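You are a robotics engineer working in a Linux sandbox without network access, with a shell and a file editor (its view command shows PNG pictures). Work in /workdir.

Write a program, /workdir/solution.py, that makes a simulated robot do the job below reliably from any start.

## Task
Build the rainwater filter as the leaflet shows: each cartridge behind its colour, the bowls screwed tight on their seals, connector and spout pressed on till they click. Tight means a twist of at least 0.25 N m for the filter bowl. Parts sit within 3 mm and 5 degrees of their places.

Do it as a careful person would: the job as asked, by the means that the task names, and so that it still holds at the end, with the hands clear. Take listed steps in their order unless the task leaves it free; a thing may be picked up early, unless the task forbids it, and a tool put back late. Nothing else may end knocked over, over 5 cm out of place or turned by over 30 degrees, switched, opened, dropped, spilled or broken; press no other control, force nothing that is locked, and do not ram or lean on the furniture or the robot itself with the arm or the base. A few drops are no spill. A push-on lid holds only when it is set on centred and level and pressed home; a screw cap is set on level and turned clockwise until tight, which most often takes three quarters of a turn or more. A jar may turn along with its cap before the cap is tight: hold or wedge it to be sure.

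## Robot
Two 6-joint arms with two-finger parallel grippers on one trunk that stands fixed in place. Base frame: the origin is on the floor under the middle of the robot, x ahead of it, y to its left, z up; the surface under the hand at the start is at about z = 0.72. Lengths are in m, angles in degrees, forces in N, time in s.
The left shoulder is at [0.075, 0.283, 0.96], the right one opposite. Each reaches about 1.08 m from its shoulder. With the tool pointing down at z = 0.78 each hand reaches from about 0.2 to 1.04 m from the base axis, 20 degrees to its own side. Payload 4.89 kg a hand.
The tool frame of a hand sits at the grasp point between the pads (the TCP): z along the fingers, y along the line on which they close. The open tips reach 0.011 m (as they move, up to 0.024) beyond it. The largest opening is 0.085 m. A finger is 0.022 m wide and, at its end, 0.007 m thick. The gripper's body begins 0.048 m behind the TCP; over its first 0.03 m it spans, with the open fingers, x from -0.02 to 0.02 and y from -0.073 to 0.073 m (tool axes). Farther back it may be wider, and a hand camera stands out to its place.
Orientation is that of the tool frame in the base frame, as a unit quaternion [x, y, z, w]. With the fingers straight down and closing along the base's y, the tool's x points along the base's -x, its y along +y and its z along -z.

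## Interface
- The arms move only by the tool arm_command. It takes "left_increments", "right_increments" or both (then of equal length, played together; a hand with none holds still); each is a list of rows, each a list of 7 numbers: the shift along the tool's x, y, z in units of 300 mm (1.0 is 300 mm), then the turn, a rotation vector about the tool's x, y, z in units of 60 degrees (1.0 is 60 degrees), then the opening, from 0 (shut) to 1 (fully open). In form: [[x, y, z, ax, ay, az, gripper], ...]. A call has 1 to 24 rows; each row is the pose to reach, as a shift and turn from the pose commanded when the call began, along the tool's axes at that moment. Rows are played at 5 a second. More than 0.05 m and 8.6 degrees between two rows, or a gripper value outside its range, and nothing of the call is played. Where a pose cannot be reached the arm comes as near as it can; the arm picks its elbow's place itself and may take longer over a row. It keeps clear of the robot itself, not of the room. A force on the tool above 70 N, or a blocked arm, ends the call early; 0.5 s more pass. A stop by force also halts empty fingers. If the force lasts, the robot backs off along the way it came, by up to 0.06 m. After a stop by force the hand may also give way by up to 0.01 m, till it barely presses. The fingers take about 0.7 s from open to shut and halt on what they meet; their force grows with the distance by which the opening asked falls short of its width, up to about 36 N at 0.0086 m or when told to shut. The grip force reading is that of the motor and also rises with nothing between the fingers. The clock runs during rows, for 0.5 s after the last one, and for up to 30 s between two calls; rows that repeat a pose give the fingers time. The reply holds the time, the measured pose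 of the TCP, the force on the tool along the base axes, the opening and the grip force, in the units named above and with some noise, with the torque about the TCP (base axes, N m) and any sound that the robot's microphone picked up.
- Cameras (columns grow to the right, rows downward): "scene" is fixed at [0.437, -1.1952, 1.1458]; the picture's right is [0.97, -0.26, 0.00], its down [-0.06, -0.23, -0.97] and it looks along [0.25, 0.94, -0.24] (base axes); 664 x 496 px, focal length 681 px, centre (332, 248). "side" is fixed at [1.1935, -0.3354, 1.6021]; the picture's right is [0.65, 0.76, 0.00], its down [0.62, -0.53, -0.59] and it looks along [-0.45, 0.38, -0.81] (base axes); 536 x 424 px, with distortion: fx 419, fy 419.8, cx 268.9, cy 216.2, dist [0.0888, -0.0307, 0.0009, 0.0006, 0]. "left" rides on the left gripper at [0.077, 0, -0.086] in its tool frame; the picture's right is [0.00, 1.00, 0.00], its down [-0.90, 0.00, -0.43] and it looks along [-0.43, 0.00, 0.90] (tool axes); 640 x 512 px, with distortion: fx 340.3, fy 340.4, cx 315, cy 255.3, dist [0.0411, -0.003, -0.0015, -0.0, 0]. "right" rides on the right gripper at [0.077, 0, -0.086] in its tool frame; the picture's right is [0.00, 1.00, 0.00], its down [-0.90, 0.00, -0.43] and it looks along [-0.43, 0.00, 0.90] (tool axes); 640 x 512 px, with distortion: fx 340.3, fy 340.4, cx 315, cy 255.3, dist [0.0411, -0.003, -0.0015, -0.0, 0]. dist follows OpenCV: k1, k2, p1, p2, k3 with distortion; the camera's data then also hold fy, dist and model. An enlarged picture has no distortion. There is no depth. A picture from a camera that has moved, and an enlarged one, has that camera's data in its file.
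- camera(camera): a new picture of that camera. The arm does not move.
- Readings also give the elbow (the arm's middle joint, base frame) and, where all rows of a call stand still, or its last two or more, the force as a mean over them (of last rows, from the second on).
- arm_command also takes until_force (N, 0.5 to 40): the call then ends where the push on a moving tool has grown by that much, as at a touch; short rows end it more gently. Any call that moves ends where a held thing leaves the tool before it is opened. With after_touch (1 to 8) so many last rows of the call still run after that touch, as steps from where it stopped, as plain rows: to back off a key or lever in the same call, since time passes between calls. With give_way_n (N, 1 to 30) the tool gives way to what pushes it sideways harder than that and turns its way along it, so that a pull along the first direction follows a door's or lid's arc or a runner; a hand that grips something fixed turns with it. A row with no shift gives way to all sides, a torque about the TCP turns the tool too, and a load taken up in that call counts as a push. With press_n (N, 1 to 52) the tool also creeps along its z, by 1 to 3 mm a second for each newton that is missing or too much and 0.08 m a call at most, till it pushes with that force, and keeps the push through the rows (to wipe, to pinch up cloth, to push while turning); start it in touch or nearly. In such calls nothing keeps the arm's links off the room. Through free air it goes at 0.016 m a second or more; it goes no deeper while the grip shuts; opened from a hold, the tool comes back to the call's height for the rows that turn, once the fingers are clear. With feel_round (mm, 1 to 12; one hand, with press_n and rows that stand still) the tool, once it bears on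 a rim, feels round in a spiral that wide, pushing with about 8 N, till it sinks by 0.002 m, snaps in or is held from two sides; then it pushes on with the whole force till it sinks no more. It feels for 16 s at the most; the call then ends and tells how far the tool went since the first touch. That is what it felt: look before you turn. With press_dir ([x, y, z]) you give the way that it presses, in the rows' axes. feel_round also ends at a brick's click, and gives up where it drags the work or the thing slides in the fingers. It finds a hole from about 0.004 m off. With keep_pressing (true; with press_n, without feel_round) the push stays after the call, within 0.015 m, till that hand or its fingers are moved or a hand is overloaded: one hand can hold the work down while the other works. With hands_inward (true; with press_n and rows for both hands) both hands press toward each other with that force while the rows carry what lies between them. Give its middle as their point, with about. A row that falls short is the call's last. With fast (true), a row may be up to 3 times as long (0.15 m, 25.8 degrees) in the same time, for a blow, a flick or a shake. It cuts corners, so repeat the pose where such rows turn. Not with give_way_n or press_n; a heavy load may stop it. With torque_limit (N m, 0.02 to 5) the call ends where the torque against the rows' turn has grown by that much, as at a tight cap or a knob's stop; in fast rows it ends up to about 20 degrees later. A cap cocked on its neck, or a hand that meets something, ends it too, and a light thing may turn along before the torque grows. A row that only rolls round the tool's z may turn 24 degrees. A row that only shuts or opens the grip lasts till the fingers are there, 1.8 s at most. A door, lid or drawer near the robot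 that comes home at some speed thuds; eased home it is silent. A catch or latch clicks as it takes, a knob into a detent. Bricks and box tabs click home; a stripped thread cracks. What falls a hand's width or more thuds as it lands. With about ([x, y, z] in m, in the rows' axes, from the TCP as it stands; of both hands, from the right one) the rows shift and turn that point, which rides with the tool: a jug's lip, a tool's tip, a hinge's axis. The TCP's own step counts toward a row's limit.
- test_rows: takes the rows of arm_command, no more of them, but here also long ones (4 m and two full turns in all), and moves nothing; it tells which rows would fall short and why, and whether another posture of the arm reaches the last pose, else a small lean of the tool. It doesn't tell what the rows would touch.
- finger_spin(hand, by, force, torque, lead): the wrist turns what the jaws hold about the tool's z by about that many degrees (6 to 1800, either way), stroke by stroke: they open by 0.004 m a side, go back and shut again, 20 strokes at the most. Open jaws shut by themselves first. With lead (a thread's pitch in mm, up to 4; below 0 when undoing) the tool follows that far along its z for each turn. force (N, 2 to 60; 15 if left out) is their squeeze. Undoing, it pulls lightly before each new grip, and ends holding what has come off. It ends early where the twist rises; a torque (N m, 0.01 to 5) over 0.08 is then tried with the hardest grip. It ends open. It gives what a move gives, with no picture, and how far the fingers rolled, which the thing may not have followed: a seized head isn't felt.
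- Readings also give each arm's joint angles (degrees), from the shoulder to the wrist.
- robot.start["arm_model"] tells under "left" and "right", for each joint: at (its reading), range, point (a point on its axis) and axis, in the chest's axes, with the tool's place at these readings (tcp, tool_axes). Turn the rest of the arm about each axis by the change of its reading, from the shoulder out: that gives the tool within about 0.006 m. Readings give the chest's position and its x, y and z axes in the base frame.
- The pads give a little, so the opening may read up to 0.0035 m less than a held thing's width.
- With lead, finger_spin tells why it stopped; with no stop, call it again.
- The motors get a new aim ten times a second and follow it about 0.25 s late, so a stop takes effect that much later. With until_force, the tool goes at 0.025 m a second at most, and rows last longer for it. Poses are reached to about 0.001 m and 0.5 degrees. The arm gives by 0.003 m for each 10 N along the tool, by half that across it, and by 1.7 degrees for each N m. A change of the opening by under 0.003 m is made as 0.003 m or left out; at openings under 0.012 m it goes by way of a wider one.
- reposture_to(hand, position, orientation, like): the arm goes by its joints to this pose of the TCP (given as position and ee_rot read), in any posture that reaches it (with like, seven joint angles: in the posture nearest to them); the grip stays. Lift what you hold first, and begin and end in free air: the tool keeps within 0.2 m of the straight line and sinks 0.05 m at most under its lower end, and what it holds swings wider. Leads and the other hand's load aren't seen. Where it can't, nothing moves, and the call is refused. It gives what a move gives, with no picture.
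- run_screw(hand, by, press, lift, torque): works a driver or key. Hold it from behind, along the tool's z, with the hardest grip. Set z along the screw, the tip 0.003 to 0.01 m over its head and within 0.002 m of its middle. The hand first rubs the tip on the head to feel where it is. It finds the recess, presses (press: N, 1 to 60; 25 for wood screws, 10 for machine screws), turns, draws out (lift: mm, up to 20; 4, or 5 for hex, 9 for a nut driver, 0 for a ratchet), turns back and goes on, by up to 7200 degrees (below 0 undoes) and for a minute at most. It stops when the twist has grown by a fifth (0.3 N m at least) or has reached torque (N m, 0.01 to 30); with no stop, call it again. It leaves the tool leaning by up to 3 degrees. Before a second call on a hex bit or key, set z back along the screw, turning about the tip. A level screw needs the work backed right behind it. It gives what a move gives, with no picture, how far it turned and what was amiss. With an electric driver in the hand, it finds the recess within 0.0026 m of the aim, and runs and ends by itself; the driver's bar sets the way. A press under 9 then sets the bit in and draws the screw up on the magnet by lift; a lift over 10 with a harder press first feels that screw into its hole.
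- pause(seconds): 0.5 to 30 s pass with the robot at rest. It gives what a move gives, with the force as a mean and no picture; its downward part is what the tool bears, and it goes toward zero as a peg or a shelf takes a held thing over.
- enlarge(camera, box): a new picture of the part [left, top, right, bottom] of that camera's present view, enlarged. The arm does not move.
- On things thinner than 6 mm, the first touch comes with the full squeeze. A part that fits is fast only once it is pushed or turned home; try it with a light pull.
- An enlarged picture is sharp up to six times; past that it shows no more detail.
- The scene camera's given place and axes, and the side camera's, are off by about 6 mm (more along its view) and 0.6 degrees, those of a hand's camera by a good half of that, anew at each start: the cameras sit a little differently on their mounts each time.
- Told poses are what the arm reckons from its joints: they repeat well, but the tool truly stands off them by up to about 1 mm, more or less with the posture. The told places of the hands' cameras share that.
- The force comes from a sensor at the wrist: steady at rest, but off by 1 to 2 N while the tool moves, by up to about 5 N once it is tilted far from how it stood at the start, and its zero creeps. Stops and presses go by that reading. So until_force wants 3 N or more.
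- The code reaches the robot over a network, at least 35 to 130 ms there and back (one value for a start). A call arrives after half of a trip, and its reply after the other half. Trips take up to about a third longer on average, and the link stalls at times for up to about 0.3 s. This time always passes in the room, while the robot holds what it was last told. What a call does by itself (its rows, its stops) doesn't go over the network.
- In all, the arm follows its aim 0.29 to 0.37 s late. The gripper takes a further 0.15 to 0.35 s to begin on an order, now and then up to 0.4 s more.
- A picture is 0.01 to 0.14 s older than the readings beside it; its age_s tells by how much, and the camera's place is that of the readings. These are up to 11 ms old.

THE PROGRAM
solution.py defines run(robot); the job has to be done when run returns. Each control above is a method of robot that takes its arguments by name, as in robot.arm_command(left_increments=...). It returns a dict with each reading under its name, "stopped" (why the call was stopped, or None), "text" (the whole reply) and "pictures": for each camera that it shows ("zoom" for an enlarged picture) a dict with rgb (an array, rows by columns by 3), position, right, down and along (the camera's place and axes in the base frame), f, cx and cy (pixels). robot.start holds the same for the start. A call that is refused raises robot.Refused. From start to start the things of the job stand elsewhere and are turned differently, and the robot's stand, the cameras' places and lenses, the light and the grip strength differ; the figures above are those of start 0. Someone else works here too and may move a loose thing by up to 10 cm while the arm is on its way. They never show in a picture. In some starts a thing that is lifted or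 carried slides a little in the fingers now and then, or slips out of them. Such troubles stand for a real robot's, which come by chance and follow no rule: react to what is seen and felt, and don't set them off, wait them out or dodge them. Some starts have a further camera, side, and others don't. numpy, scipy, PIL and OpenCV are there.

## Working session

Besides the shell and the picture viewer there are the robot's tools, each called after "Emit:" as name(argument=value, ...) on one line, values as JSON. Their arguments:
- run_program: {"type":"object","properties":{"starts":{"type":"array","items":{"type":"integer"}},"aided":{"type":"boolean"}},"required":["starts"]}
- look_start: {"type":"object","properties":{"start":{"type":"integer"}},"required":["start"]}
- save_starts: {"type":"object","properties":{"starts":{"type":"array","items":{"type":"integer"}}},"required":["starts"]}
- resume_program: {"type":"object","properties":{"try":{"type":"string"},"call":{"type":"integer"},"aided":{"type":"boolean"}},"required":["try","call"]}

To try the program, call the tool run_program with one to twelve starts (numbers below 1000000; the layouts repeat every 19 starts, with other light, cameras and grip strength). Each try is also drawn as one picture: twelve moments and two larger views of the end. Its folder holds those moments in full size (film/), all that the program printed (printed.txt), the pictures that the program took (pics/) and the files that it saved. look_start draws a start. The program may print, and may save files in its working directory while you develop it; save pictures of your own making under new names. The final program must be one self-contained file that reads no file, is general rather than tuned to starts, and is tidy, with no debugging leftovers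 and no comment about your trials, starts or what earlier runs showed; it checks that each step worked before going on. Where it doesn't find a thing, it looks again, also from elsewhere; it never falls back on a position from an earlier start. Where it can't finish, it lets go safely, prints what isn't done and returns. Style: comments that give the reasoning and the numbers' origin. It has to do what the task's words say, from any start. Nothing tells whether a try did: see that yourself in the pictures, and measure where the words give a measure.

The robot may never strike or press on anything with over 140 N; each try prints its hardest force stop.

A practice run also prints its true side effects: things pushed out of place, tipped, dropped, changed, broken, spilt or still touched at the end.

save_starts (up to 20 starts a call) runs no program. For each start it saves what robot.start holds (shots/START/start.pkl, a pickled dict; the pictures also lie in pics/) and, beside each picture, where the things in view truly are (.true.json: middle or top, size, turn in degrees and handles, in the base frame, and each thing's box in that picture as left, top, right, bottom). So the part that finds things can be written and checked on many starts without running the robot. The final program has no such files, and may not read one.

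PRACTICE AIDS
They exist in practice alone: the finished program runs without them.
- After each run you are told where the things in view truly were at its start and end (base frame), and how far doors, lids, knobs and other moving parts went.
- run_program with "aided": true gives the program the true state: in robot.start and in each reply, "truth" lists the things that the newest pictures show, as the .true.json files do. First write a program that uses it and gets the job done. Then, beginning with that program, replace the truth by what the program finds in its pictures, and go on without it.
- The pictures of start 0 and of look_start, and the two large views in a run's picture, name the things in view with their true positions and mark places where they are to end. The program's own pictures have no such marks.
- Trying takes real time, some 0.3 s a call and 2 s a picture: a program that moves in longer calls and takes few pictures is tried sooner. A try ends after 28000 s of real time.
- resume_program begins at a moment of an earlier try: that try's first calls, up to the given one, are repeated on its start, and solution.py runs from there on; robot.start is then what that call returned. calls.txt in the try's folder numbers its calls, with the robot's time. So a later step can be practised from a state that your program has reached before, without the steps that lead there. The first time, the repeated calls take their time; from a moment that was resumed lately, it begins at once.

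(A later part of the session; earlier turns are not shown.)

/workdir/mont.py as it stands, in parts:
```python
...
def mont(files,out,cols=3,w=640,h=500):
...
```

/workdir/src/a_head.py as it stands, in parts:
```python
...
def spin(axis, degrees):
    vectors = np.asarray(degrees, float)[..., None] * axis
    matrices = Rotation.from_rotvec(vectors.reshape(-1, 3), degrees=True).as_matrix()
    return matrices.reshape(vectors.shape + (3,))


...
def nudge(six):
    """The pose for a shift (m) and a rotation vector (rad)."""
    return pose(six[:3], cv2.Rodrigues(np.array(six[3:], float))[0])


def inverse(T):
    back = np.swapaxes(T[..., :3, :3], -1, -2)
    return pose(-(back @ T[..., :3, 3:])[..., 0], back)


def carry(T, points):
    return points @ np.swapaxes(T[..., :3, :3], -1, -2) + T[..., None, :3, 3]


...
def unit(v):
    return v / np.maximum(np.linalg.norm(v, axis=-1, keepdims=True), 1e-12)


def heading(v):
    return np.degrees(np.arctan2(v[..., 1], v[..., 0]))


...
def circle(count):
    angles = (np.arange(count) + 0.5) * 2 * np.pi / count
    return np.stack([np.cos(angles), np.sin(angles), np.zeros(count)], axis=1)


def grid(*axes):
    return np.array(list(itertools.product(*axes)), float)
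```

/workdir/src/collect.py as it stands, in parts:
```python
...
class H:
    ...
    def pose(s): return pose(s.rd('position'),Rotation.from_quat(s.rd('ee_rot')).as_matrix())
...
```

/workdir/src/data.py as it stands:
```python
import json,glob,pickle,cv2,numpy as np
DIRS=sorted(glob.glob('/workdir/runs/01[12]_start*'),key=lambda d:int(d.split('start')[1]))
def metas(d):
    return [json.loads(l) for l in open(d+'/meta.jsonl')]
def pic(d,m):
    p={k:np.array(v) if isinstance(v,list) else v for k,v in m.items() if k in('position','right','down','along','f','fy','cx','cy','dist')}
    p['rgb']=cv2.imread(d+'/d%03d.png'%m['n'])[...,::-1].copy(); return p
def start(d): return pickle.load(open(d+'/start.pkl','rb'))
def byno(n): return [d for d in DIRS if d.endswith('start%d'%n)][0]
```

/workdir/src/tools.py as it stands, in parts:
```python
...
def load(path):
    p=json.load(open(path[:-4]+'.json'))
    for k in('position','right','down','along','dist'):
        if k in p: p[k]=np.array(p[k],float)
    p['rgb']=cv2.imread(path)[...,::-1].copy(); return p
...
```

View /workdir/v/a.png

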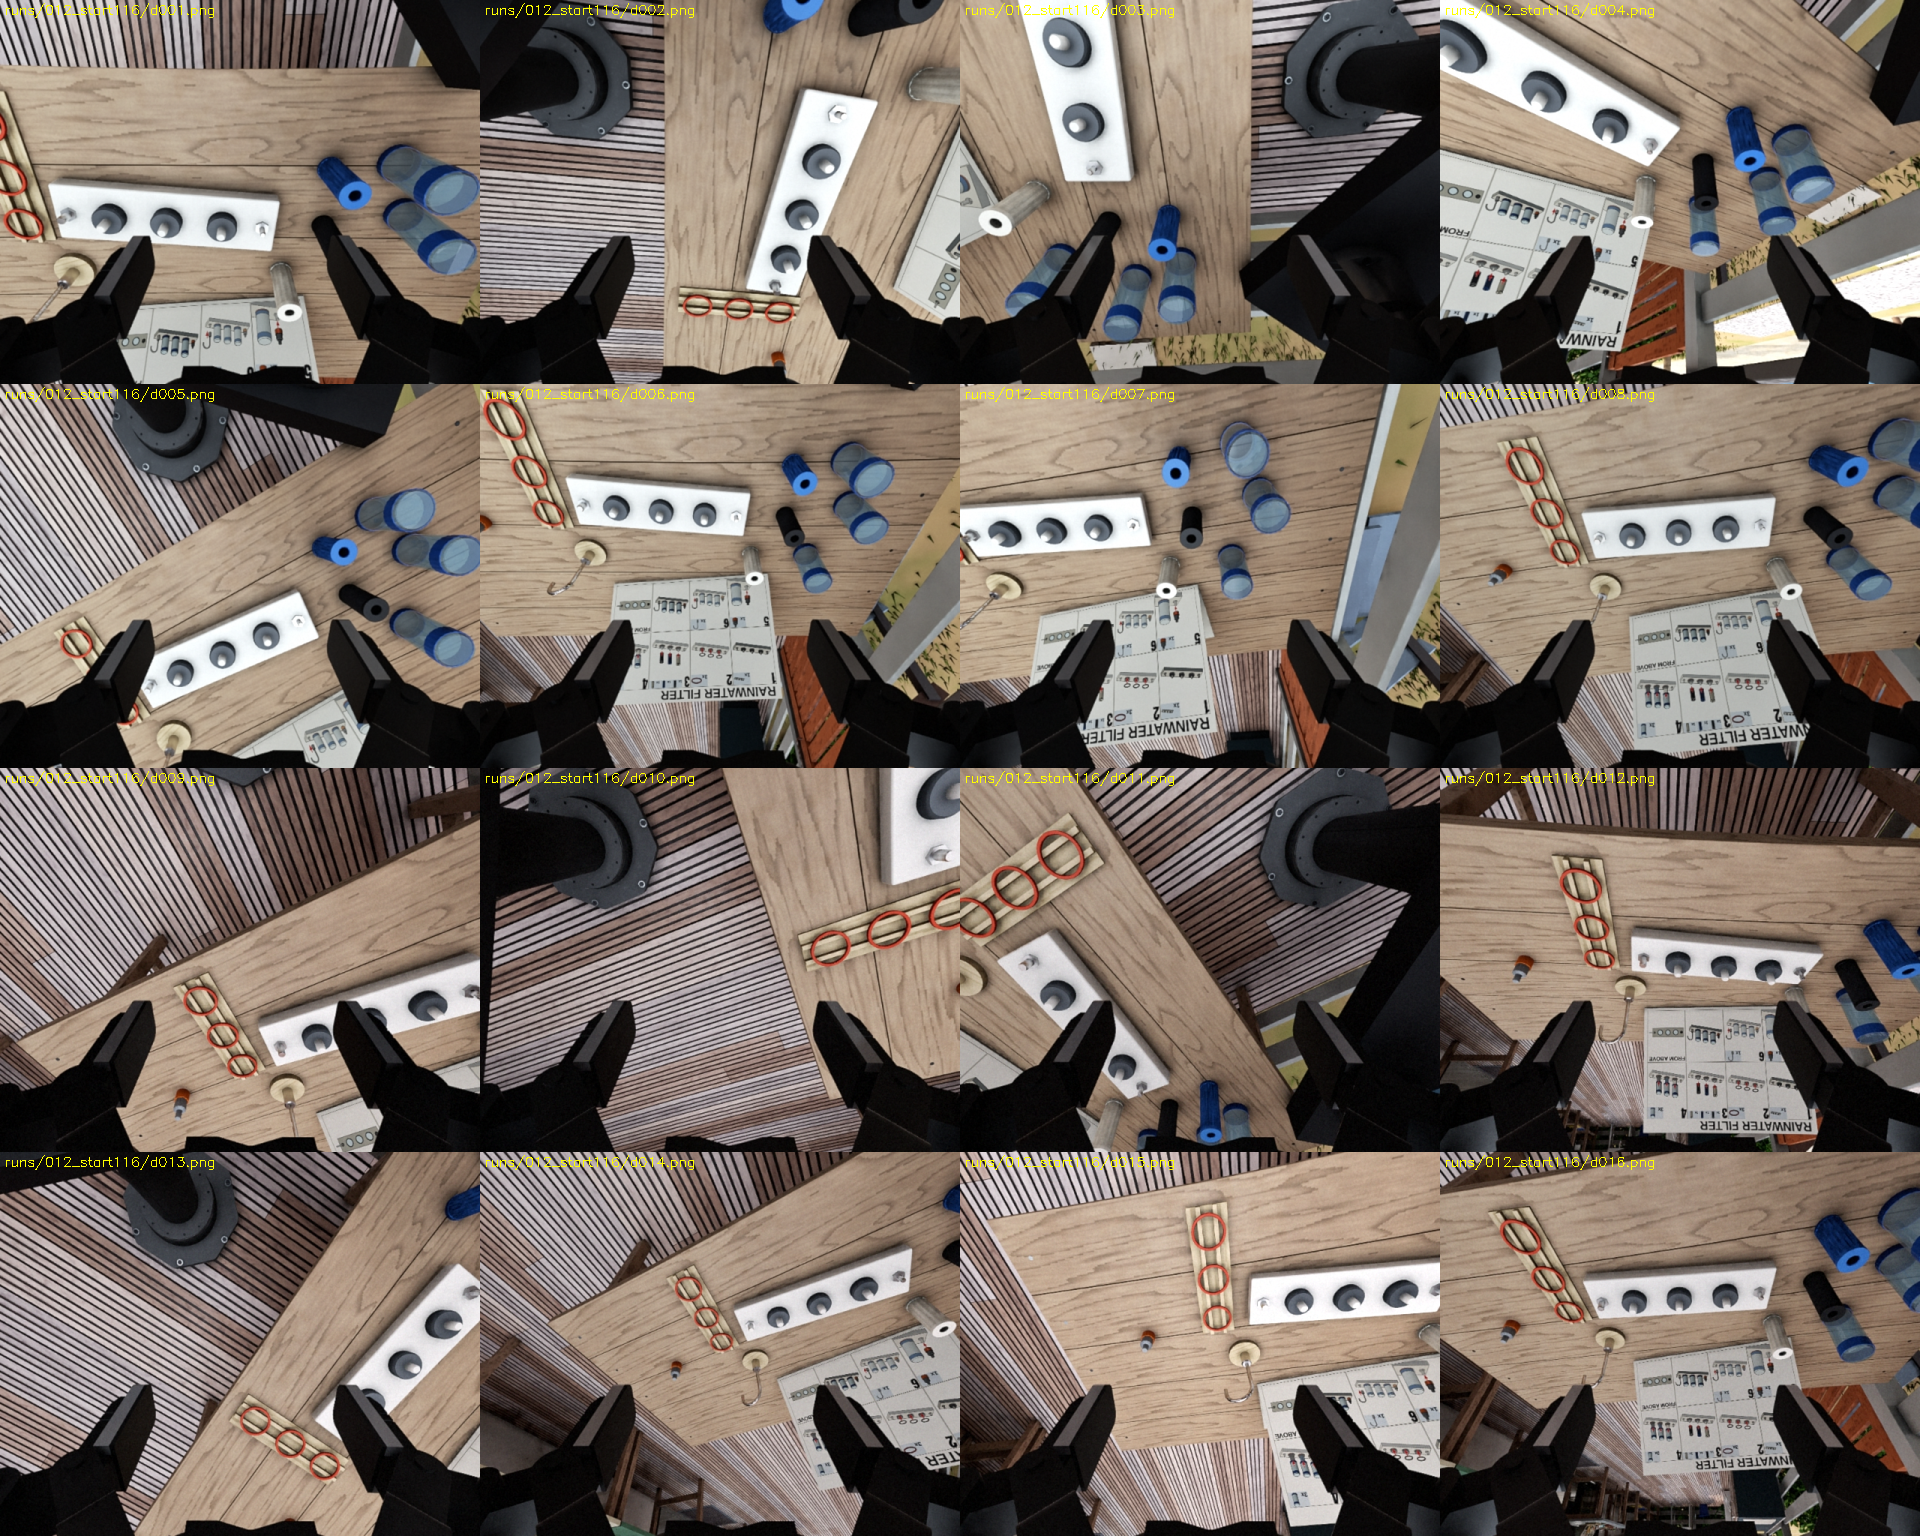

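```bash
cd /workdir; cat > src/d_view.py <<'EOF'


# ---------------------------------------------------------------------------------------------
# Pictures
# ---------------------------------------------------------------------------------------------

def sample(image, uv):
    """Bilinear reading of an image at pixels uv (..., 2); cv2.remap takes under 32768 rows at once."""
    flat = uv.reshape(-1, 2).astype(np.float32)
    padded = np.zeros((-(-max(len(flat), 1) // 1024) * 1024, 2), np.float32)
    padded[:len(flat)] = flat
    values = cv2.remap(image, padded.reshape(-1, 1024, 2), None, cv2.INTER_LINEAR, borderMode=cv2.BORDER_REPLICATE)
    return values.reshape((-1,) + image.shape[2:])[:len(flat)].reshape(uv.shape[:-1] + image.shape[2:])


class View:
    """A picture with its camera: x to the right, y down, z along the line of sight."""

    def __init__(self, picture, fix=np.eye(4)):
        self.rgb = np.asarray(picture["rgb"], np.float32)
        self.size = np.array(self.rgb.shape[1::-1])
        axes = np.array([picture["right"], picture["down"], picture["along"]], float).T
        self.told = pose(picture["position"], Rotation.from_matrix(axes).as_matrix())
        self.T = self.told @ fix
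        self.focal = np.array([picture["f"], picture.get("fy", picture["f"])], float)
        self.centre = np.array([picture["cx"], picture["cy"]], float)
        self.dist = np.array(picture.get("dist", np.zeros(5)), float)

    @property
    def eye(self):
        return self.T[:3, 3]

    def project(self, points):
        """Pixels of points; those behind the camera or far outside its field land outside the picture."""
        local = (points - self.eye) @ self.T[:3, :3]
        x, y = np.moveaxis(np.clip(local[..., :2] / np.maximum(local[..., 2:], 1e-6), -1.6, 1.6), -1, 0)
        k1, k2, p1, p2, k3 = self.dist
        r2 = x * x + y * y
        radial = 1 + r2 * (k1 + r2 * (k2 + r2 * k3))
        bent = np.stack([x * radial + 2 * p1 * x * y + p2 * (r2 + 2 * x * x),
                         y * radial + 2 * p2 * x * y + p1 * (r2 + 2 * y * y)], -1)
        return bent * self.focal + self.centre + PIXEL

    def rays(self, uv):
        """Unit directions of pixels (n, 2) in the camera's axes."""
        flat = cv2.undistortPoints(((uv - self.centre - PIXEL) / self.focal)[:, None], np.eye(3), self.dist)[:, 0]
        return unit(np.c_[flat, np.ones(len(flat))])

    def inside(self, uv, border=2):
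        return ((uv >= border) & (uv <= self.size - 1 - border)).all(-1)
PIXEL=0.0
EOF
cat > t_cal.py <<'EOF'
import sys,time; sys.path.insert(0,'src')
from data import *
for f in('a_head','b_arm','d_view'): exec(open(f'src/{f}.py').read())
def plane_hits(T,rays,z):
    d=rays@T[:3,:3].T; return T[:2,3]+d[:,:2]*((z-T[2,3])/d[:,2:])
def tracks(views,z,centre,res=0.001,half=0.36):
    a=np.arange(-half,half,res); P=np.stack([*np.meshgrid(a+centre[0],a+centre[1]),np.full((len(a),len(a)),z)],-1)
    ims=[];masks=[]
    for v in views:
        uv=v.project(P); g=np.log(sample(v.rgb,uv).mean(-1)+8)
        ok=v.inside(uv)&(g>np.log(45))&((v.eye[2]-z)/np.linalg.norm(P-v.eye,axis=-1)>0.6)
        fine=cv2.GaussianBlur(g,(0,0),1.0)-cv2.GaussianBlur(g,(0,0),4)
        fine/=np.sqrt(cv2.GaussianBlur(fine**2,(0,0),10))+0.004
        ims.append(np.clip(128+45*fine,0,255).astype(np.uint8)); masks.append(cv2.erode(ok.astype(np.uint8),np.ones((25,25))))
    out=[]
    for i,j in itertools.combinations(range(len(views)),2):
        p=cv2.goodFeaturesToTrack(ims[i],150,0.02,14,mask=masks[i]*masks[j],blockSize=15)
        if p is None: continue
        q=[];k=[]
        for x,y in p[:,0].astype(int):
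            h,s=14,14
            if min(x,y)<h+s or max(x,y)>=len(a)-h-s: continue
            m=cv2.matchTemplate(ims[j][y-h-s:y+h+s+1,x-h-s:x+h+s+1],ims[i][y-h:y+h+1,x-h:x+h+1],cv2.TM_CCOEFF_NORMED)
            _,b,_,(u,w)=cv2.minMaxLoc(m)
            if b>0.75: k.append([x,y]); q.append([x+u-s,y+w-s])
        if not k: continue
        k=np.float32(k); q,st,_=cv2.calcOpticalFlowPyrLK(ims[i],ims[j],k,np.float32(q),winSize=(29,29),maxLevel=0,flags=cv2.OPTFLOW_USE_INITIAL_FLOW)
        w=lambda t:np.c_[t*res-half+centre[:2],np.full(len(t),z)]
        out.append((i,j,unit(carry(inverse(views[i].T),w(k))),unit(carry(inverse(views[j].T),w(q)))))
    return out,ims
def calibrate(views,centre,zsig=0.005,verbose=False):
    x=np.zeros(7)
    for it in range(2):
        for v in views: v.T=v.told@nudge(x[:6])
        tr,ims=tracks(views,0.72+x[6],centre)
        def res(x):
            F=nudge(x[:6]); z=0.72+x[6]
            return np.concatenate([plane_hits(views[i].told@F,a,z)-plane_hits(views[j].told@F,b,z) for i,j,a,b in tr])
        prior=np.array([0.004]*3+[0.007]*3+[zsig])
        for sc in (0.004,0.002,0.001,0.0005,0.0005):
            w=1/(1+(np.linalg.norm(res(x),axis=1)/sc)**2)
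            x=least_squares(lambda x:np.r_[(res(x)*w[:,None]).ravel()/0.002,x/prior],x,x_scale=prior,method='lm').x
    r=np.linalg.norm(res(x),axis=1)
    return x,len(r),(r<0.001).sum(),np.median(r[r<0.001]),ims
if __name__=='__main__':
  R={}
  for d in DIRS:
    M=metas(d)
    for h in HANDS:
        ms=[m for m in M if m['cam']==h and m['tag']=='cal']
        views=[View(pic(d,m)) for m in ms]; c=np.array(ms[0]['tool'])[:3,3]; c=c+0.08*unit(c*[1,1,0])
        t=time.time(); x,n,g,md,ims=calibrate(views,c); R[d,h]=x
        A=np.array(ms[0]['tool']); mount=inverse(A)@views[0].told@nudge(x[:6])
        print(d[-3:],h[0],'mount',np.round(mount[:3,3]*1e3,1),'rot',np.round(np.degrees(x[3:6]),2),'z',round(x[6]*1e3,1),n,g,round(md*1e3,2),round(time.time()-t,1))
  pickle.dump(R,open('cal.pkl','wb'))
EOF
python3 t_cal.py
```

```text
114 l mount [ 79.8   0.5 -87.2] rot [ 0.34 -0.14  0.03] z -0.4 1140 952 0.36 2.2
114 r mount [ 75.9   0.3 -87.8] rot [-0.12  0.14 -0.15] z 1.3 1966 1469 0.34 2.2
115 l mount [ 78.1  -1.  -88.1] rot [-0.17  0.29 -0.  ] z 0.0 1530 1277 0.25 2.1
115 r mount [ 75.4  -1.2 -84.9] rot [-0.27  0.16 -0.4 ] z 1.3 1716 1447 0.28 2.1
116 l mount [ 78.3  -0.  -89.4] rot [ 0.14 -0.36  0.17] z -1.8 1764 1528 0.29 2.0
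116 r mount [ 76.5  -2.6 -87.3] rot [ 0.12 -0.31  0.  ] z -0.3 1785 1547 0.27 2.2
117 l mount [ 76.7   2.3 -83.6] rot [-0.18  0.06 -0.19] z 0.3 1303 1042 0.33 2.2
117 r mount [ 70.1  -0.1 -83.1] rot [-0.04  0.17  0.04] z 0.6 1930 1625 0.29 2.3
118 l mount [ 70.9   1.5 -83.8] rot [-0.27 -0.59  0.13] z 0.4 1236 1075 0.28 2.2
118 r mount [ 83.7   1.6 -91.4] rot [-0.14  0.18 -0.5 ] z 1.2 1882 1404 0.32 2.2
120 l mount [ 75.7  -4.2 -82.2] rot [0.14 0.04 0.03] z 0.1 1233 1054 0.33 2.0
120 r mount [ 80.6   0.1 -92.9] rot [-0.34  0.    0.37] z 1.5 1899 1464 0.29 2.1
121 l mount [ 79.8   1.1 -87.5] rot [-0.46  0.16 -0.11] z 0.0 1396 1222 0.33 2.2
121 r mount [ 76.5  -0.3 -88.7] rot [-0.15 -0.12 -0.13] z 1.0 1927 1386 0.29 2.0
122 l mount [ 72.6   0.6 -84.4] rot [-0.05 -0.13 -0.01] z -0.9 1252 1049 0.3 2.4
122 r mount [ 80.2  -0.9 -88.1] rot [ 0.46  0.08 -0.1 ] z 1.3 1853 1495 0.31 2.4
126 l mount [ 77.3  -3.7 -87.3] rot [ 0.   -0.16 -0.48] z -1.4 1350 1139 0.46 2.2
126 r mount [ 76.    1.6 -85.6] rot [-0.03 -0.13  0.04] z 1.8 1909 1390 0.36 2.2
127 l mount [ 77.5   2.6 -81.8] rot [-0.14 -0.26 -0.02] z 0.5 1599 1395 0.22 2.3
127 r mount [ 76.1  -1.1 -83.5] rot [-0.3   0.32 -0.13] z 1.4 2028 1529 0.32 2.1
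128 l mount [ 75.1   4.4 -91.1] rot [-0.36 -0.1   0.11] z 0.2 1402 1149 0.26 2.2
128 r mount [ 75.3  -0.7 -83.6] rot [ 0.03 -0.29 -0.22] z 1.4 1989 1505 0.28 2.1
129 l mount [ 74.6  -0.7 -86.4] rot [-0.09 -0.24 -0.37] z -0.5 956 691 0.35 2.1
129 r mount [ 74.    3.1 -86.8] rot [-0.09  0.22  0.14] z 0.5 2006 1706 0.25 2.4
130 l mount [ 77.1  -3.8 -81.5] rot [ 0.05  0.05 -0.06] z 0.5 1321 1165 0.31 2.5
130 r mount [ 78.2   4.1 -95.6] rot [-0.19 -0.01  0.59] z 0.8 1909 1552 0.18 2.3
131 l mount [ 76.2   6.7 -89.9] rot [-0.14  0.23 -0.21] z -0.8 1132 908 0.33 2.3
131 r mount [ 75.5   2.4 -86.1] rot [-0.07  0.21 -0.19] z -0.0 2046 1699 0.26 2.4
132 l mount [ 74.9  -0.8 -82.8] rot [ 0.2  -0.41  0.1 ] z 0.0 1389 1222 0.23 2.3
132 r mount [ 81.8   3.7 -89. ] rot [0.02 0.   0.15] z 0.3 1766 1099 0.42 2.4
```

```bash
cd /workdir; cat > t2.py <<'EOF'
exec(open('t_cal.py').read().split("if __name__")[0])
# zoom vs full picture: pixel convention
for d in DIRS[:8]:
    M=metas(d)
    for a,b in zip(M,M[1:]):
        if b['box'] is None: continue
        A,B=View(pic(d,a)),View(pic(d,b))
        uv=np.stack(np.meshgrid(np.arange(640.),np.arange(512.)),-1)
        P=carry(B.T,B.rays(uv.reshape(-1,2))*0.2); w=sample(A.rgb,A.project(P)).reshape(512,640,3).mean(-1)
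        k=B.focal[0]/A.focal[0]; z=cv2.GaussianBlur(B.rgb.mean(-1),(0,0),0.5*k)
        W=np.eye(2,3,dtype=np.float32)
        try: cc,W=cv2.findTransformECC(z[20:-20,20:-20],w[20:-20,20:-20],W,cv2.MOTION_TRANSLATION)
        except: continue
        print(d[-3:],b['tag'][:6],round(k,2),np.round(W[:,2],2),'expected if half-pixel',round(-0.5*k+0.5,2),round(cc,3))
EOF
python3 t2.py
```

```text
114 spout 1.67 [-0.27 -0.33] expected if half-pixel -0.33 0.992
114 spout 1.67 [-0.05 -0.48] expected if half-pixel -0.33 0.995
114 port 5.57 [-1.47 -0.76] expected if half-pixel -2.29 0.978
114 held h 2.41 [-0.47 -0.39] expected if half-pixel -0.71 0.997
115 spout 1.78 [-0.39 -0.28] expected if half-pixel -0.39 0.99
115 spout 1.79 [-0.3  -0.39] expected if half-pixel -0.39 0.992
115 port 5.62 [-1.92 -0.47] expected if half-pixel -2.31 0.953
115 held h 2.43 [-0.5  -0.48] expected if half-pixel -0.72 0.996
116 spout 1.79 [-0.45 -0.4 ] expected if half-pixel -0.39 0.982
116 spout 1.77 [-0.19 -0.46] expected if half-pixel -0.39 0.987
116 port 5.52 [-2.57  0.18] expected if half-pixel -2.26 0.987
116 held h 2.41 [-0.61 -0.3 ] expected if half-pixel -0.71 0.997
117 spout 1.66 [-0.27 -0.1 ] expected if half-pixel -0.33 0.992
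117 spout 1.67 [-0.29 -0.16] expected if half-pixel -0.34 0.991
117 port 5.57 [-1.09 -1.78] expected if half-pixel -2.29 0.988
117 held h 2.41 [-0.51 -0.38] expected if half-pixel -0.71 0.996
118 spout 1.65 [-0.26 -0.21] expected if half-pixel -0.32 0.993
118 spout 1.65 [-0.25 -0.22] expected if half-pixel -0.33 0.992
118 port 5.48 [-1.19 -0.51] expected if half-pixel -2.24 0.981
118 held h 2.4 [-0.52 -0.51] expected if half-pixel -0.7 0.994
120 spout 1.67 [-0.07 -0.01] expected if half-pixel -0.33 0.99
120 spout 1.67 [-0.31 -0.65] expected if half-pixel -0.33 0.992
120 port 5.57 [-2.46  0.81] expected if half-pixel -2.29 0.984
121 spout 1.67 [-0.39 -0.17] expected if half-pixel -0.33 0.99
121 spout 1.67 [-0.11 -0.32] expected if half-pixel -0.33 0.99
121 port 5.57 [-1.79 -2.  ] expected if half-pixel -2.29 0.946
122 spout 1.67 [-0.07 -0.53] expected if half-pixel -0.33 0.99
122 spout 1.67 [-0.44 -0.21] expected if half-pixel -0.33 0.989
122 port 5.57 [-1.67 -2.48] expected if half-pixel -2.29 0.981
122 held h 2.43 [-0.48 -0.63] expected if half-pixel -0.72 0.995
```

```bash
cd /workdir; sed -i 's/^PIXEL=0.0$//; s/ + self.centre + PIXEL/ + self.centre/; s/ - self.centre - PIXEL/ - self.centre/; s/self.centre = np.array(\[picture\["cx"\], picture\["cy"\]\], float)/self.centre = np.array([picture["cx"], picture["cy"]]) - 0.5  # told from the first pixel'"'"'s corner/' src/d_view.py
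python3 - <<'EOF'
import sys; sys.path.insert(0,'src'); sys.path.insert(0,'.')
from data import *; from mont import mont
F=[]
for n in (114,115,117,118,120,126,127,129,131,122,121,132):
    d=byno(n); F+=[d+'/d%03d.png'%m['n'] for m in metas(d) if m['tag']=='spout' and m['box']][:(2 if n in(126,115,114,131) else 1)]
mont(F,'v/a.png',4,500,400)
EOF
```

```text
(no output)
```

View /workdir/v/a.png

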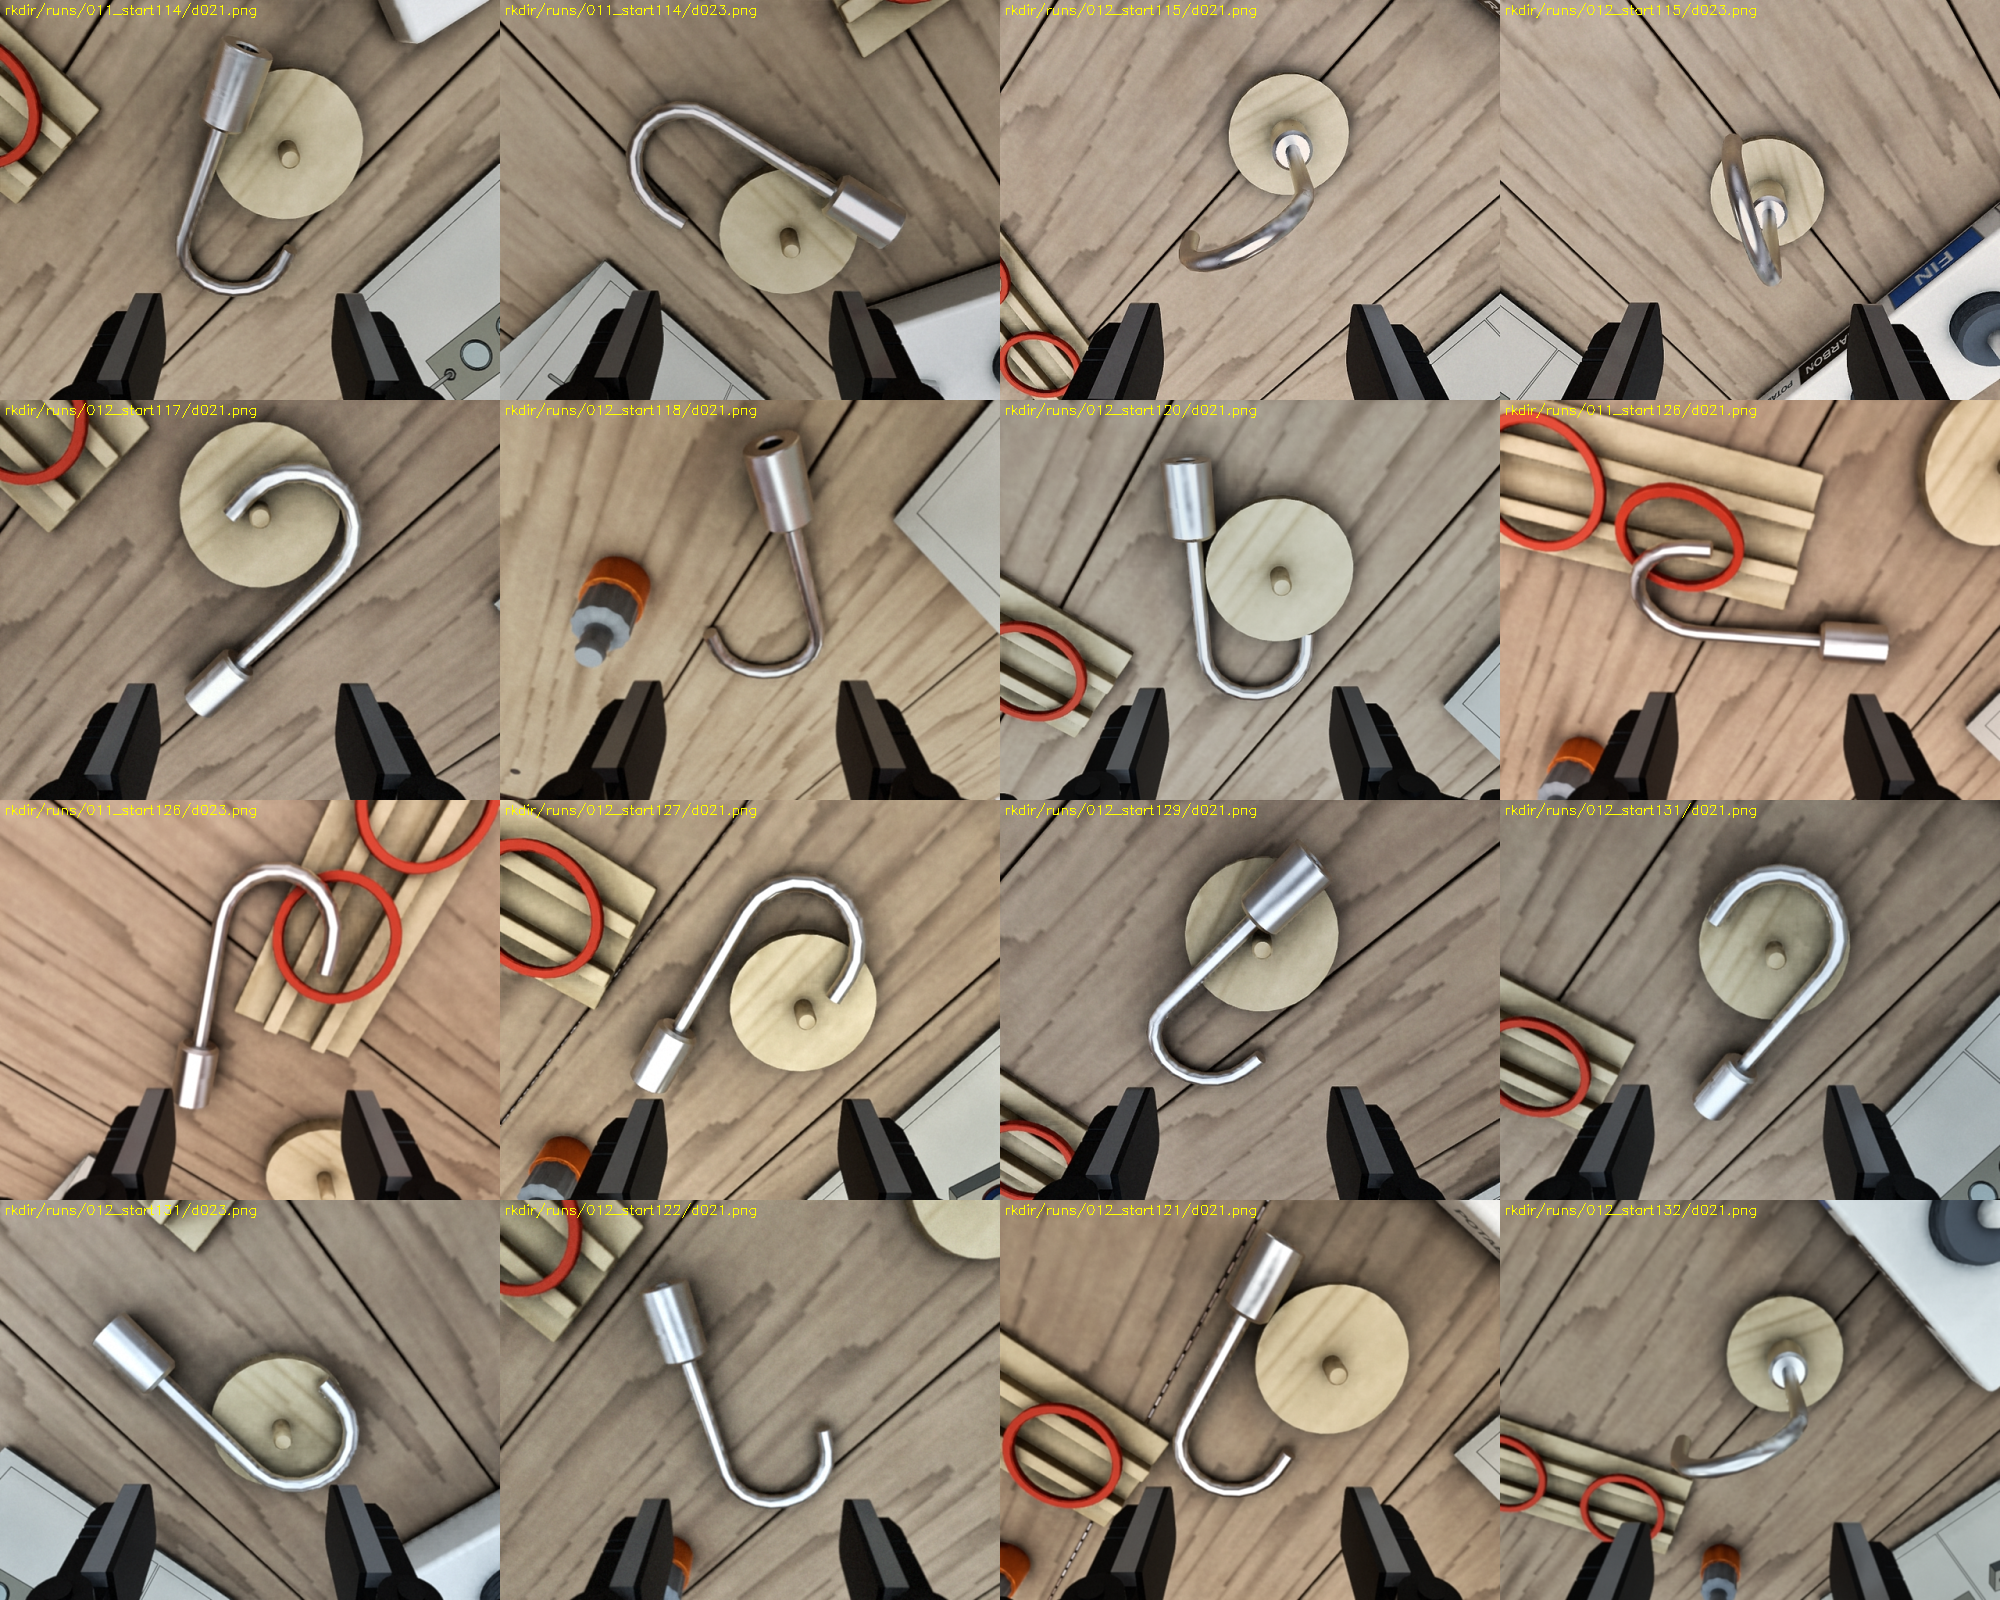

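```bash
cd /workdir; cat > src/c_shapes.py <<'EOF'


# ---------------------------------------------------------------------------------------------
# Solids: everything is made of boxes and cylinders, for seeing and for keeping clear alike
# ---------------------------------------------------------------------------------------------

class Shape:
    """Boxes and cylinders, each with a frame, half sizes, a form and a paint."""

    BOX, DRUM, TUBE = range(3)  # a TUBE is a piece of a thin wire, seen as one streak rather than by its edges

    def __init__(self, frames, halves, forms, paints):
        self.frames, self.halves, self.forms, self.paints = frames, halves, forms, paints

    def __len__(self):
        return len(self.forms)

    def __getitem__(self, rows):
        return Shape(self.frames[rows], self.halves[rows], self.forms[rows], self.paints[rows])

    def at(self, T):
        return Shape(T @ self.frames, self.halves, self.forms, self.paints)

    def _local(self, points):
        """Points (m, 3) in each solid's frame: (solids, m, 3)."""
        return (points - self.frames[:, None, :3, 3]) @ self.frames[:, :3, :3]

    def distances(self, points):
        """Signed distance of points (m, 3) from each solid: (solids, m)."""
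        x, y, z = np.moveaxis(np.abs(self._local(points)), -1, 0)
        boxes = (self.forms == self.BOX)[:, None]
        hx, hy, hz = self.halves.T[..., None]
        a, b, c = np.where(boxes, x, np.hypot(x, y)) - hx, np.where(boxes, y - hy, -1), z - hz
        outside = np.sqrt(np.maximum(a, 0) ** 2 + np.maximum(b, 0) ** 2 + np.maximum(c, 0) ** 2)
        return outside + np.minimum(np.maximum(np.maximum(a, b), c), 0)

    def cast(self, eye, rays):
        """For unit rays (m, 3): how far each goes (inf for a miss), the solid that it hits and the normal there."""
        o = self._local(eye[None])
        d = rays @ self.frames[:, :3, :3] + 1e-9
        h = self.halves[:, None]
        enter, leave = (-np.sign(d) * h - o) / d, (np.sign(d) * h - o) / d
        a = d[..., 0] ** 2 + d[..., 1] ** 2
        b = d[..., 0] * o[..., 0] + d[..., 1] * o[..., 1]
        square = b * b - a * (o[..., 0] ** 2 + o[..., 1] ** 2 - h[..., 0] ** 2)
        root = np.sqrt(np.maximum(square, 0))
        curved = self.forms != self.BOX
        enter[curved, :, :2] = np.where(square > 0, (-b - root) / a, np.inf)[curved, :, None]
        leave[curved, :, :2] = ((-b + root) / a)[curved, :, None]
        near = enter.max(-1)
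        near[(near > leave.min(-1)) | (near < 0)] = np.inf
        solid, each = near.argmin(0), np.arange(len(rays))
        depth, face, d = near[solid, each], enter[solid, each].argmax(-1), d[solid, each]
        wall = (o[solid, 0] + np.minimum(depth, 9)[:, None] * d) * [1, 1, 0]
        normal = np.where((curved[solid] & (face < 2))[:, None], unit(wall), -np.sign(d) * np.eye(3)[face])
        return depth, solid, (self.frames[solid, :3, :3] @ normal[..., None])[..., 0]

    def skin(self, spacing):
        """Points all over the surface, and the solid that each lies on."""
        points = []
        for frame, half, form in zip(self.frames, self.halves, self.forms):
            steps = [np.linspace(-h, h, int(np.ceil(2 * h / spacing)) + 1) for h in half]
            if form == self.BOX:
                local = grid(*steps)
                local = local[(np.abs(local) >= half - 1e-9).any(1)]
            else:
                rim = circle(max(6, int(np.ceil(2 * np.pi * half[0] / spacing)))) * half[0]
                ends = grid(steps[0], steps[1], [-half[2], half[2]])
                local = np.concatenate([rim + z * EZ for z in steps[2]] + [ends[np.hypot(*ends.T[:2]) < half[0]]])
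            points.append(carry(frame, local))
        solids = np.repeat(np.arange(len(self)), [len(p) for p in points])
        points = np.concatenate(points)
        bare = self.distances(points).min(0) > -0.5 * MM
        return points[bare], solids[bare]

    def outline(self, eye, spacing):
        """Points on the edges that may show from the eye, their directions, and the radius of a tube there."""
        rows = []
        for frame, (hx, hy, hz), form in zip(self.frames, self.halves, self.forms):
            half, lines = np.array([hx, hy, hz]), []
            if form == self.BOX:
                for i, (a, b) in itertools.product(range(3), grid([-1, 1], [-1, 1])):
                    lines.append((np.roll([0, a, b], i) * half, np.eye(3)[i], half[i]))
            elif form == self.TUBE:
                lines.append((np.zeros(3), EZ, max(hz, spacing / 2)))
            else:
                toward = carry(inverse(frame), eye[None])[0]
                spread = np.degrees(np.arccos(min(1, hx / (np.hypot(*toward[:2]) + 1e-9))))
                lines += [(spin(EZ, heading(toward) + s * spread)[:, 0] * hx, EZ, hz) for s in (-1, 1)]
            points, tangents = [], []
            for middle, direction, reach in lines:
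                count = int(round(2 * reach / spacing))
                points.append(middle + ((np.arange(count) + 0.5) * 2 / max(count, 1) - 1)[:, None] * reach * direction)
                tangents.append(np.tile(direction, (count, 1)))
            if form == self.DRUM:
                rim = circle(max(8, int(2 * np.pi * hx / spacing)))
                ends = (-hz, hz) if hz > 0.3 * MM else (0,)
                points += [rim * hx + z * EZ for z in ends]
                tangents += [np.cross(EZ, rim)] * len(ends)
            points = carry(frame, np.concatenate(points))
            radius = np.full(len(points), hx * (form == self.TUBE))
            rows.append(np.c_[points, np.concatenate(tangents) @ frame[:3, :3].T, radius])
        rows = np.concatenate(rows)
        return rows[:, :3], rows[:, 3:6], rows[:, 6]


def join(*shapes):
    return Shape(*(np.concatenate([getattr(s, field) for s in shapes]) for field in ("frames", "halves", "forms", "paints")))


def solid(frame, half, form, paint):
    return Shape(frame[None], np.array([half], float), np.array([form]), np.array([list(PAINTS).index(paint)]))


def between(a, b):
    """The frame midway between two points (mm), with z toward the second and x level or along x, and half their distance."""
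    a, b = np.array(a) * MM, np.array(b) * MM
    z = unit(b - a)
    x = EX if abs(z[0]) < 1e-6 else unit(np.cross(z, EZ if abs(z[2]) < 0.99 else EY))
    return pose((a + b) / 2, np.stack([x, np.cross(z, x), z], 1)), np.linalg.norm(b - a) / 2


# The makers below take millimetres, as the parts were measured.

def box(xs, ys, zs, paint):
    ranges = np.array([xs, ys, zs]) * MM
    return solid(pose(ranges.mean(1)), np.abs(ranges[:, 1] - ranges[:, 0]) / 2, Shape.BOX, paint)


def bar(a, b, width, thickness, paint):
    frame, reach = between(a, b)
    return solid(frame, [width * MM / 2, thickness * MM / 2, reach], Shape.BOX, paint)


def rod(a, b, diameter, paint, form=Shape.DRUM):
    frame, reach = between(a, b)
    return solid(frame, [diameter * MM / 2] * 2 + [reach], form, paint)


def drum(diameter, low, high, paint, x=0):
    return rod([x, 0, low], [x, 0, high], diameter, paint)


def tube(points, diameter, paint):
    """Each piece runs a little past its ends, so that the bends close."""
    return join(*(rod(a - 0.08 * diameter * unit(b - a), b + 0.08 * diameter * unit(b - a), diameter, paint, Shape.TUBE)
                  for a, b in zip(points[:-1], points[1:])))
EOF
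cat > src/c_models.py <<'EOF'


PAINTS = dict(wood=0, white=0, paper=0, pale=0, red=0, orange=0, grey=0, slate=0, black=0, blue=0, navy=0, clear=0, chrome=0, hand=0)
NECKS = (-90, 0, 90)
PORT = 157


def cartridge_shape(paint):
    return join(drum(40, 0, 100, paint), drum(15, 100, 100.1, "black"), drum(15, -0.1, 0, "black"))


def spout_shape():
    bend = np.radians(np.linspace(0, 180, 9))
    arch = np.c_[27.5 * (1 - np.cos(bend)), 0 * bend, 101 + 27.5 * np.sin(bend)]
    return join(drum(22, 0, 30, "chrome"), tube(np.r_[[[0, 0, 30]], arch, [[55, 0, 95]]], 9, "chrome"))


def seal_shape():
    ring = circle(18) * 28.03 + [0, 0, 2.5]
    return tube(np.r_[ring, ring[:1]], 5, "red")


SHAPES = {
    "base": join(box([-180, 180], [-50, 50], [0, 30], "white"),
                 *(drum(48.6, 30, 47.5, "slate", x) for x in NECKS), *(drum(14, 47.5, 68, "white", x) for x in NECKS),
                 *(drum(23, 30, 35, "chrome", x) for x in (-PORT, PORT)), drum(13, 35, 53, "chrome", -PORT), drum(9.5, 35, 53, "chrome", PORT),
                 box([-35, 35], [-50.2, -50], [4, 26], "navy"), box([55, 125], [-50.2, -50], [4, 26], "black")),
    "leaflet": join(bar([0, 0, 0], [0, 97, 265], 420, 2, "paper"), box([-210, 210], [0, 193], [0, 2], "paper")),
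    "rest": join(box([-125, 125], [-35, 35], [0, 5], "pale"), *(box([-125, 125], [11 * s, 17 * s], [5, 13], "pale") for s in (-1, 1))),
    "stand": join(drum(72, 0, 12, "pale"), drum(8, 12, 30, "pale")),
    "seal": seal_shape(),
    "white cartridge": cartridge_shape("white"),
    "blue cartridge": cartridge_shape("blue"),
    "black cartridge": cartridge_shape("black"),
    "bowl": join(drum(58, 0, 12, "navy"), drum(56, 12, 92, "clear"), drum(58, 92, 112, "navy"), drum(52, 112, 120, "clear")),
    "connector": join(drum(29.4, 0, 22, "orange"), drum(25, 22, 40, "grey"), drum(12.5, 40, 56, "grey")),
    "spout": spout_shape(),
}


def tip_reach(width):
    """How far the fingertips stand beyond the TCP: they swing on links of 57 mm, from 11 mm when open to 24."""
    return (np.sqrt(57.15 ** 2 - (width / MM / 2 - 4.9) ** 2) - 32) * MM


def gripper_shape(width):
    half, tip = width / MM / 2, tip_reach(width) / MM
    outer = np.array([55 + 7 * half / 42.5, -63 - 24 * half / 42.5])
    parts = [box([-19, 19], [-20, 20], [-97, -48], "hand"), box([-30, 30], [-37, 37], [-97, -72], "hand"), drum(78, -150, -97, "hand"),
             box([-55, -37], [-18, 18], [-122, -80], "hand")]
    for s in (-1, 1):
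        parts += [box([-11, 11], [s * half, s * (half + 7)], [tip - 6, tip], "hand"),
                  box([-11, 11], [s * half, s * (half + 13)], [tip - 38, tip - 6], "hand"),
                  bar([0, s * (half + 7), tip - 44], [0, s * (half + 30), tip - 51], 27, 13, "hand"),
                  bar([0, s * (half + 7.8), tip - 39], [0, s * 12.7, -77], 39, 12, "hand"),
                  bar([0, s * (half + 25.7), tip - 48], [0, s * outer[0], outer[1]], 27, 12, "hand"),
                  bar([0, s * outer[0], outer[1]], [0, s * 30, -83], 27, 14, "hand")]
    return join(*parts)
EOF
cat > src/dev.py <<'EOF'
import sys,time,os; sys.path.insert(0,'/workdir/src')
from data import *
for f in('a_head','b_arm','c_shapes','c_models','d_view','e_see'):
    if os.path.exists(f'/workdir/src/{f}.py'): exec(compile(open(f'/workdir/src/{f}.py').read(),f,'exec'))
CAL=pickle.load(open('/workdir/cal.pkl','rb'))
NAMES={'filter base':'base','bowl seal':'seal','filter bowl':'bowl','hose connector':'connector','swivel spout':'spout','seal rest':'rest','spout stand':'stand','filter leaflet':'leaflet'}
def truthposes(truth):
    out=[]
    for t in truth:
        k=NAMES.get(t['name'],t['name']); c=np.array(t['centre']); R=spin(EZ,t['yaw'])
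        if t['tilt']>3: out.append((k,None,t)); continue
        c[2]-=t['size'][2]/2
        if abs(c[2]-0.72)<0.0011: c[2]=0.72
        if k=='seal' and abs(c[2]-0.733)<0.001: c[2]=0.733
        if k=='spout': c-=R[:,0]*0.0245
        if k=='leaflet': c-=R[:,1]*0.0965
        out.append((k,pose(c,R),t))
    return out
def mkview(d,m):
    v=View(pic(d,m),nudge(CAL[d,m['cam']][:6]) if m['cam'] in HANDS else np.eye(4)); v.m=m
    if m['cam'] in HANDS: v.tool=np.array(m['tool']); v.screen=gripper_shape(m['width']).at(v.tool)
    return v
def overlay(v,shapes,scale=2,world=None,im=None,col=(0,255,0)):
    if im is None: im=cv2.resize((255*(v.rgb[...,::-1]/255)**0.6).astype(np.uint8),None,fx=scale,fy=scale,interpolation=cv2.INTER_CUBIC)
    world=world or join(*shapes)
    for s in shapes:
        P,t,r=s.outline(v.eye,0.002)
        side=unit(np.cross(t,P-v.eye))*r[:,None]; P=np.r_[P+side,(P-side)[r>0]]
        dd=np.linalg.norm(P-v.eye,axis=1); ok=world.cast(v.eye,(P-v.eye)/dd[:,None])[0]>dd-0.002
        for u in (v.project(P[ok])+0.5)*scale-0.5: cv2.circle(im,(int(round(u[0])),int(round(u[1]))),0,col,1)
    return im
def sheet(ims,out,cols):
    h=max(i.shape[0] for i in ims); w=max(i.shape[1] for i in ims); o=[]
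    for i in ims:
        c=np.zeros((h,w,3),np.uint8); c[:i.shape[0],:i.shape[1]]=i; o.append(c)
    while len(o)%cols: o.append(np.zeros((h,w,3),np.uint8))
    cv2.imwrite(out,np.vstack([np.hstack(o[i:i+cols]) for i in range(0,len(o),cols)]))
EOF
python3 t_cal.py > /dev/null
cat > t3.py <<'EOF'
exec(open('/workdir/src/dev.py').read())
d=byno(115); M=metas(d); ims=[]
for n in (18,21,24,30):
    m=M[n-1]; v=mkview(d,m)
    S=[SHAPES[k].at(T) for k,T,t in truthposes(m['truth']) if T is not None]+[v.screen]
    ims.append(overlay(v,S,1.5))
sheet(ims,'v/a.png',2)
EOF
python3 t3.py
```

```text
(no output)
```

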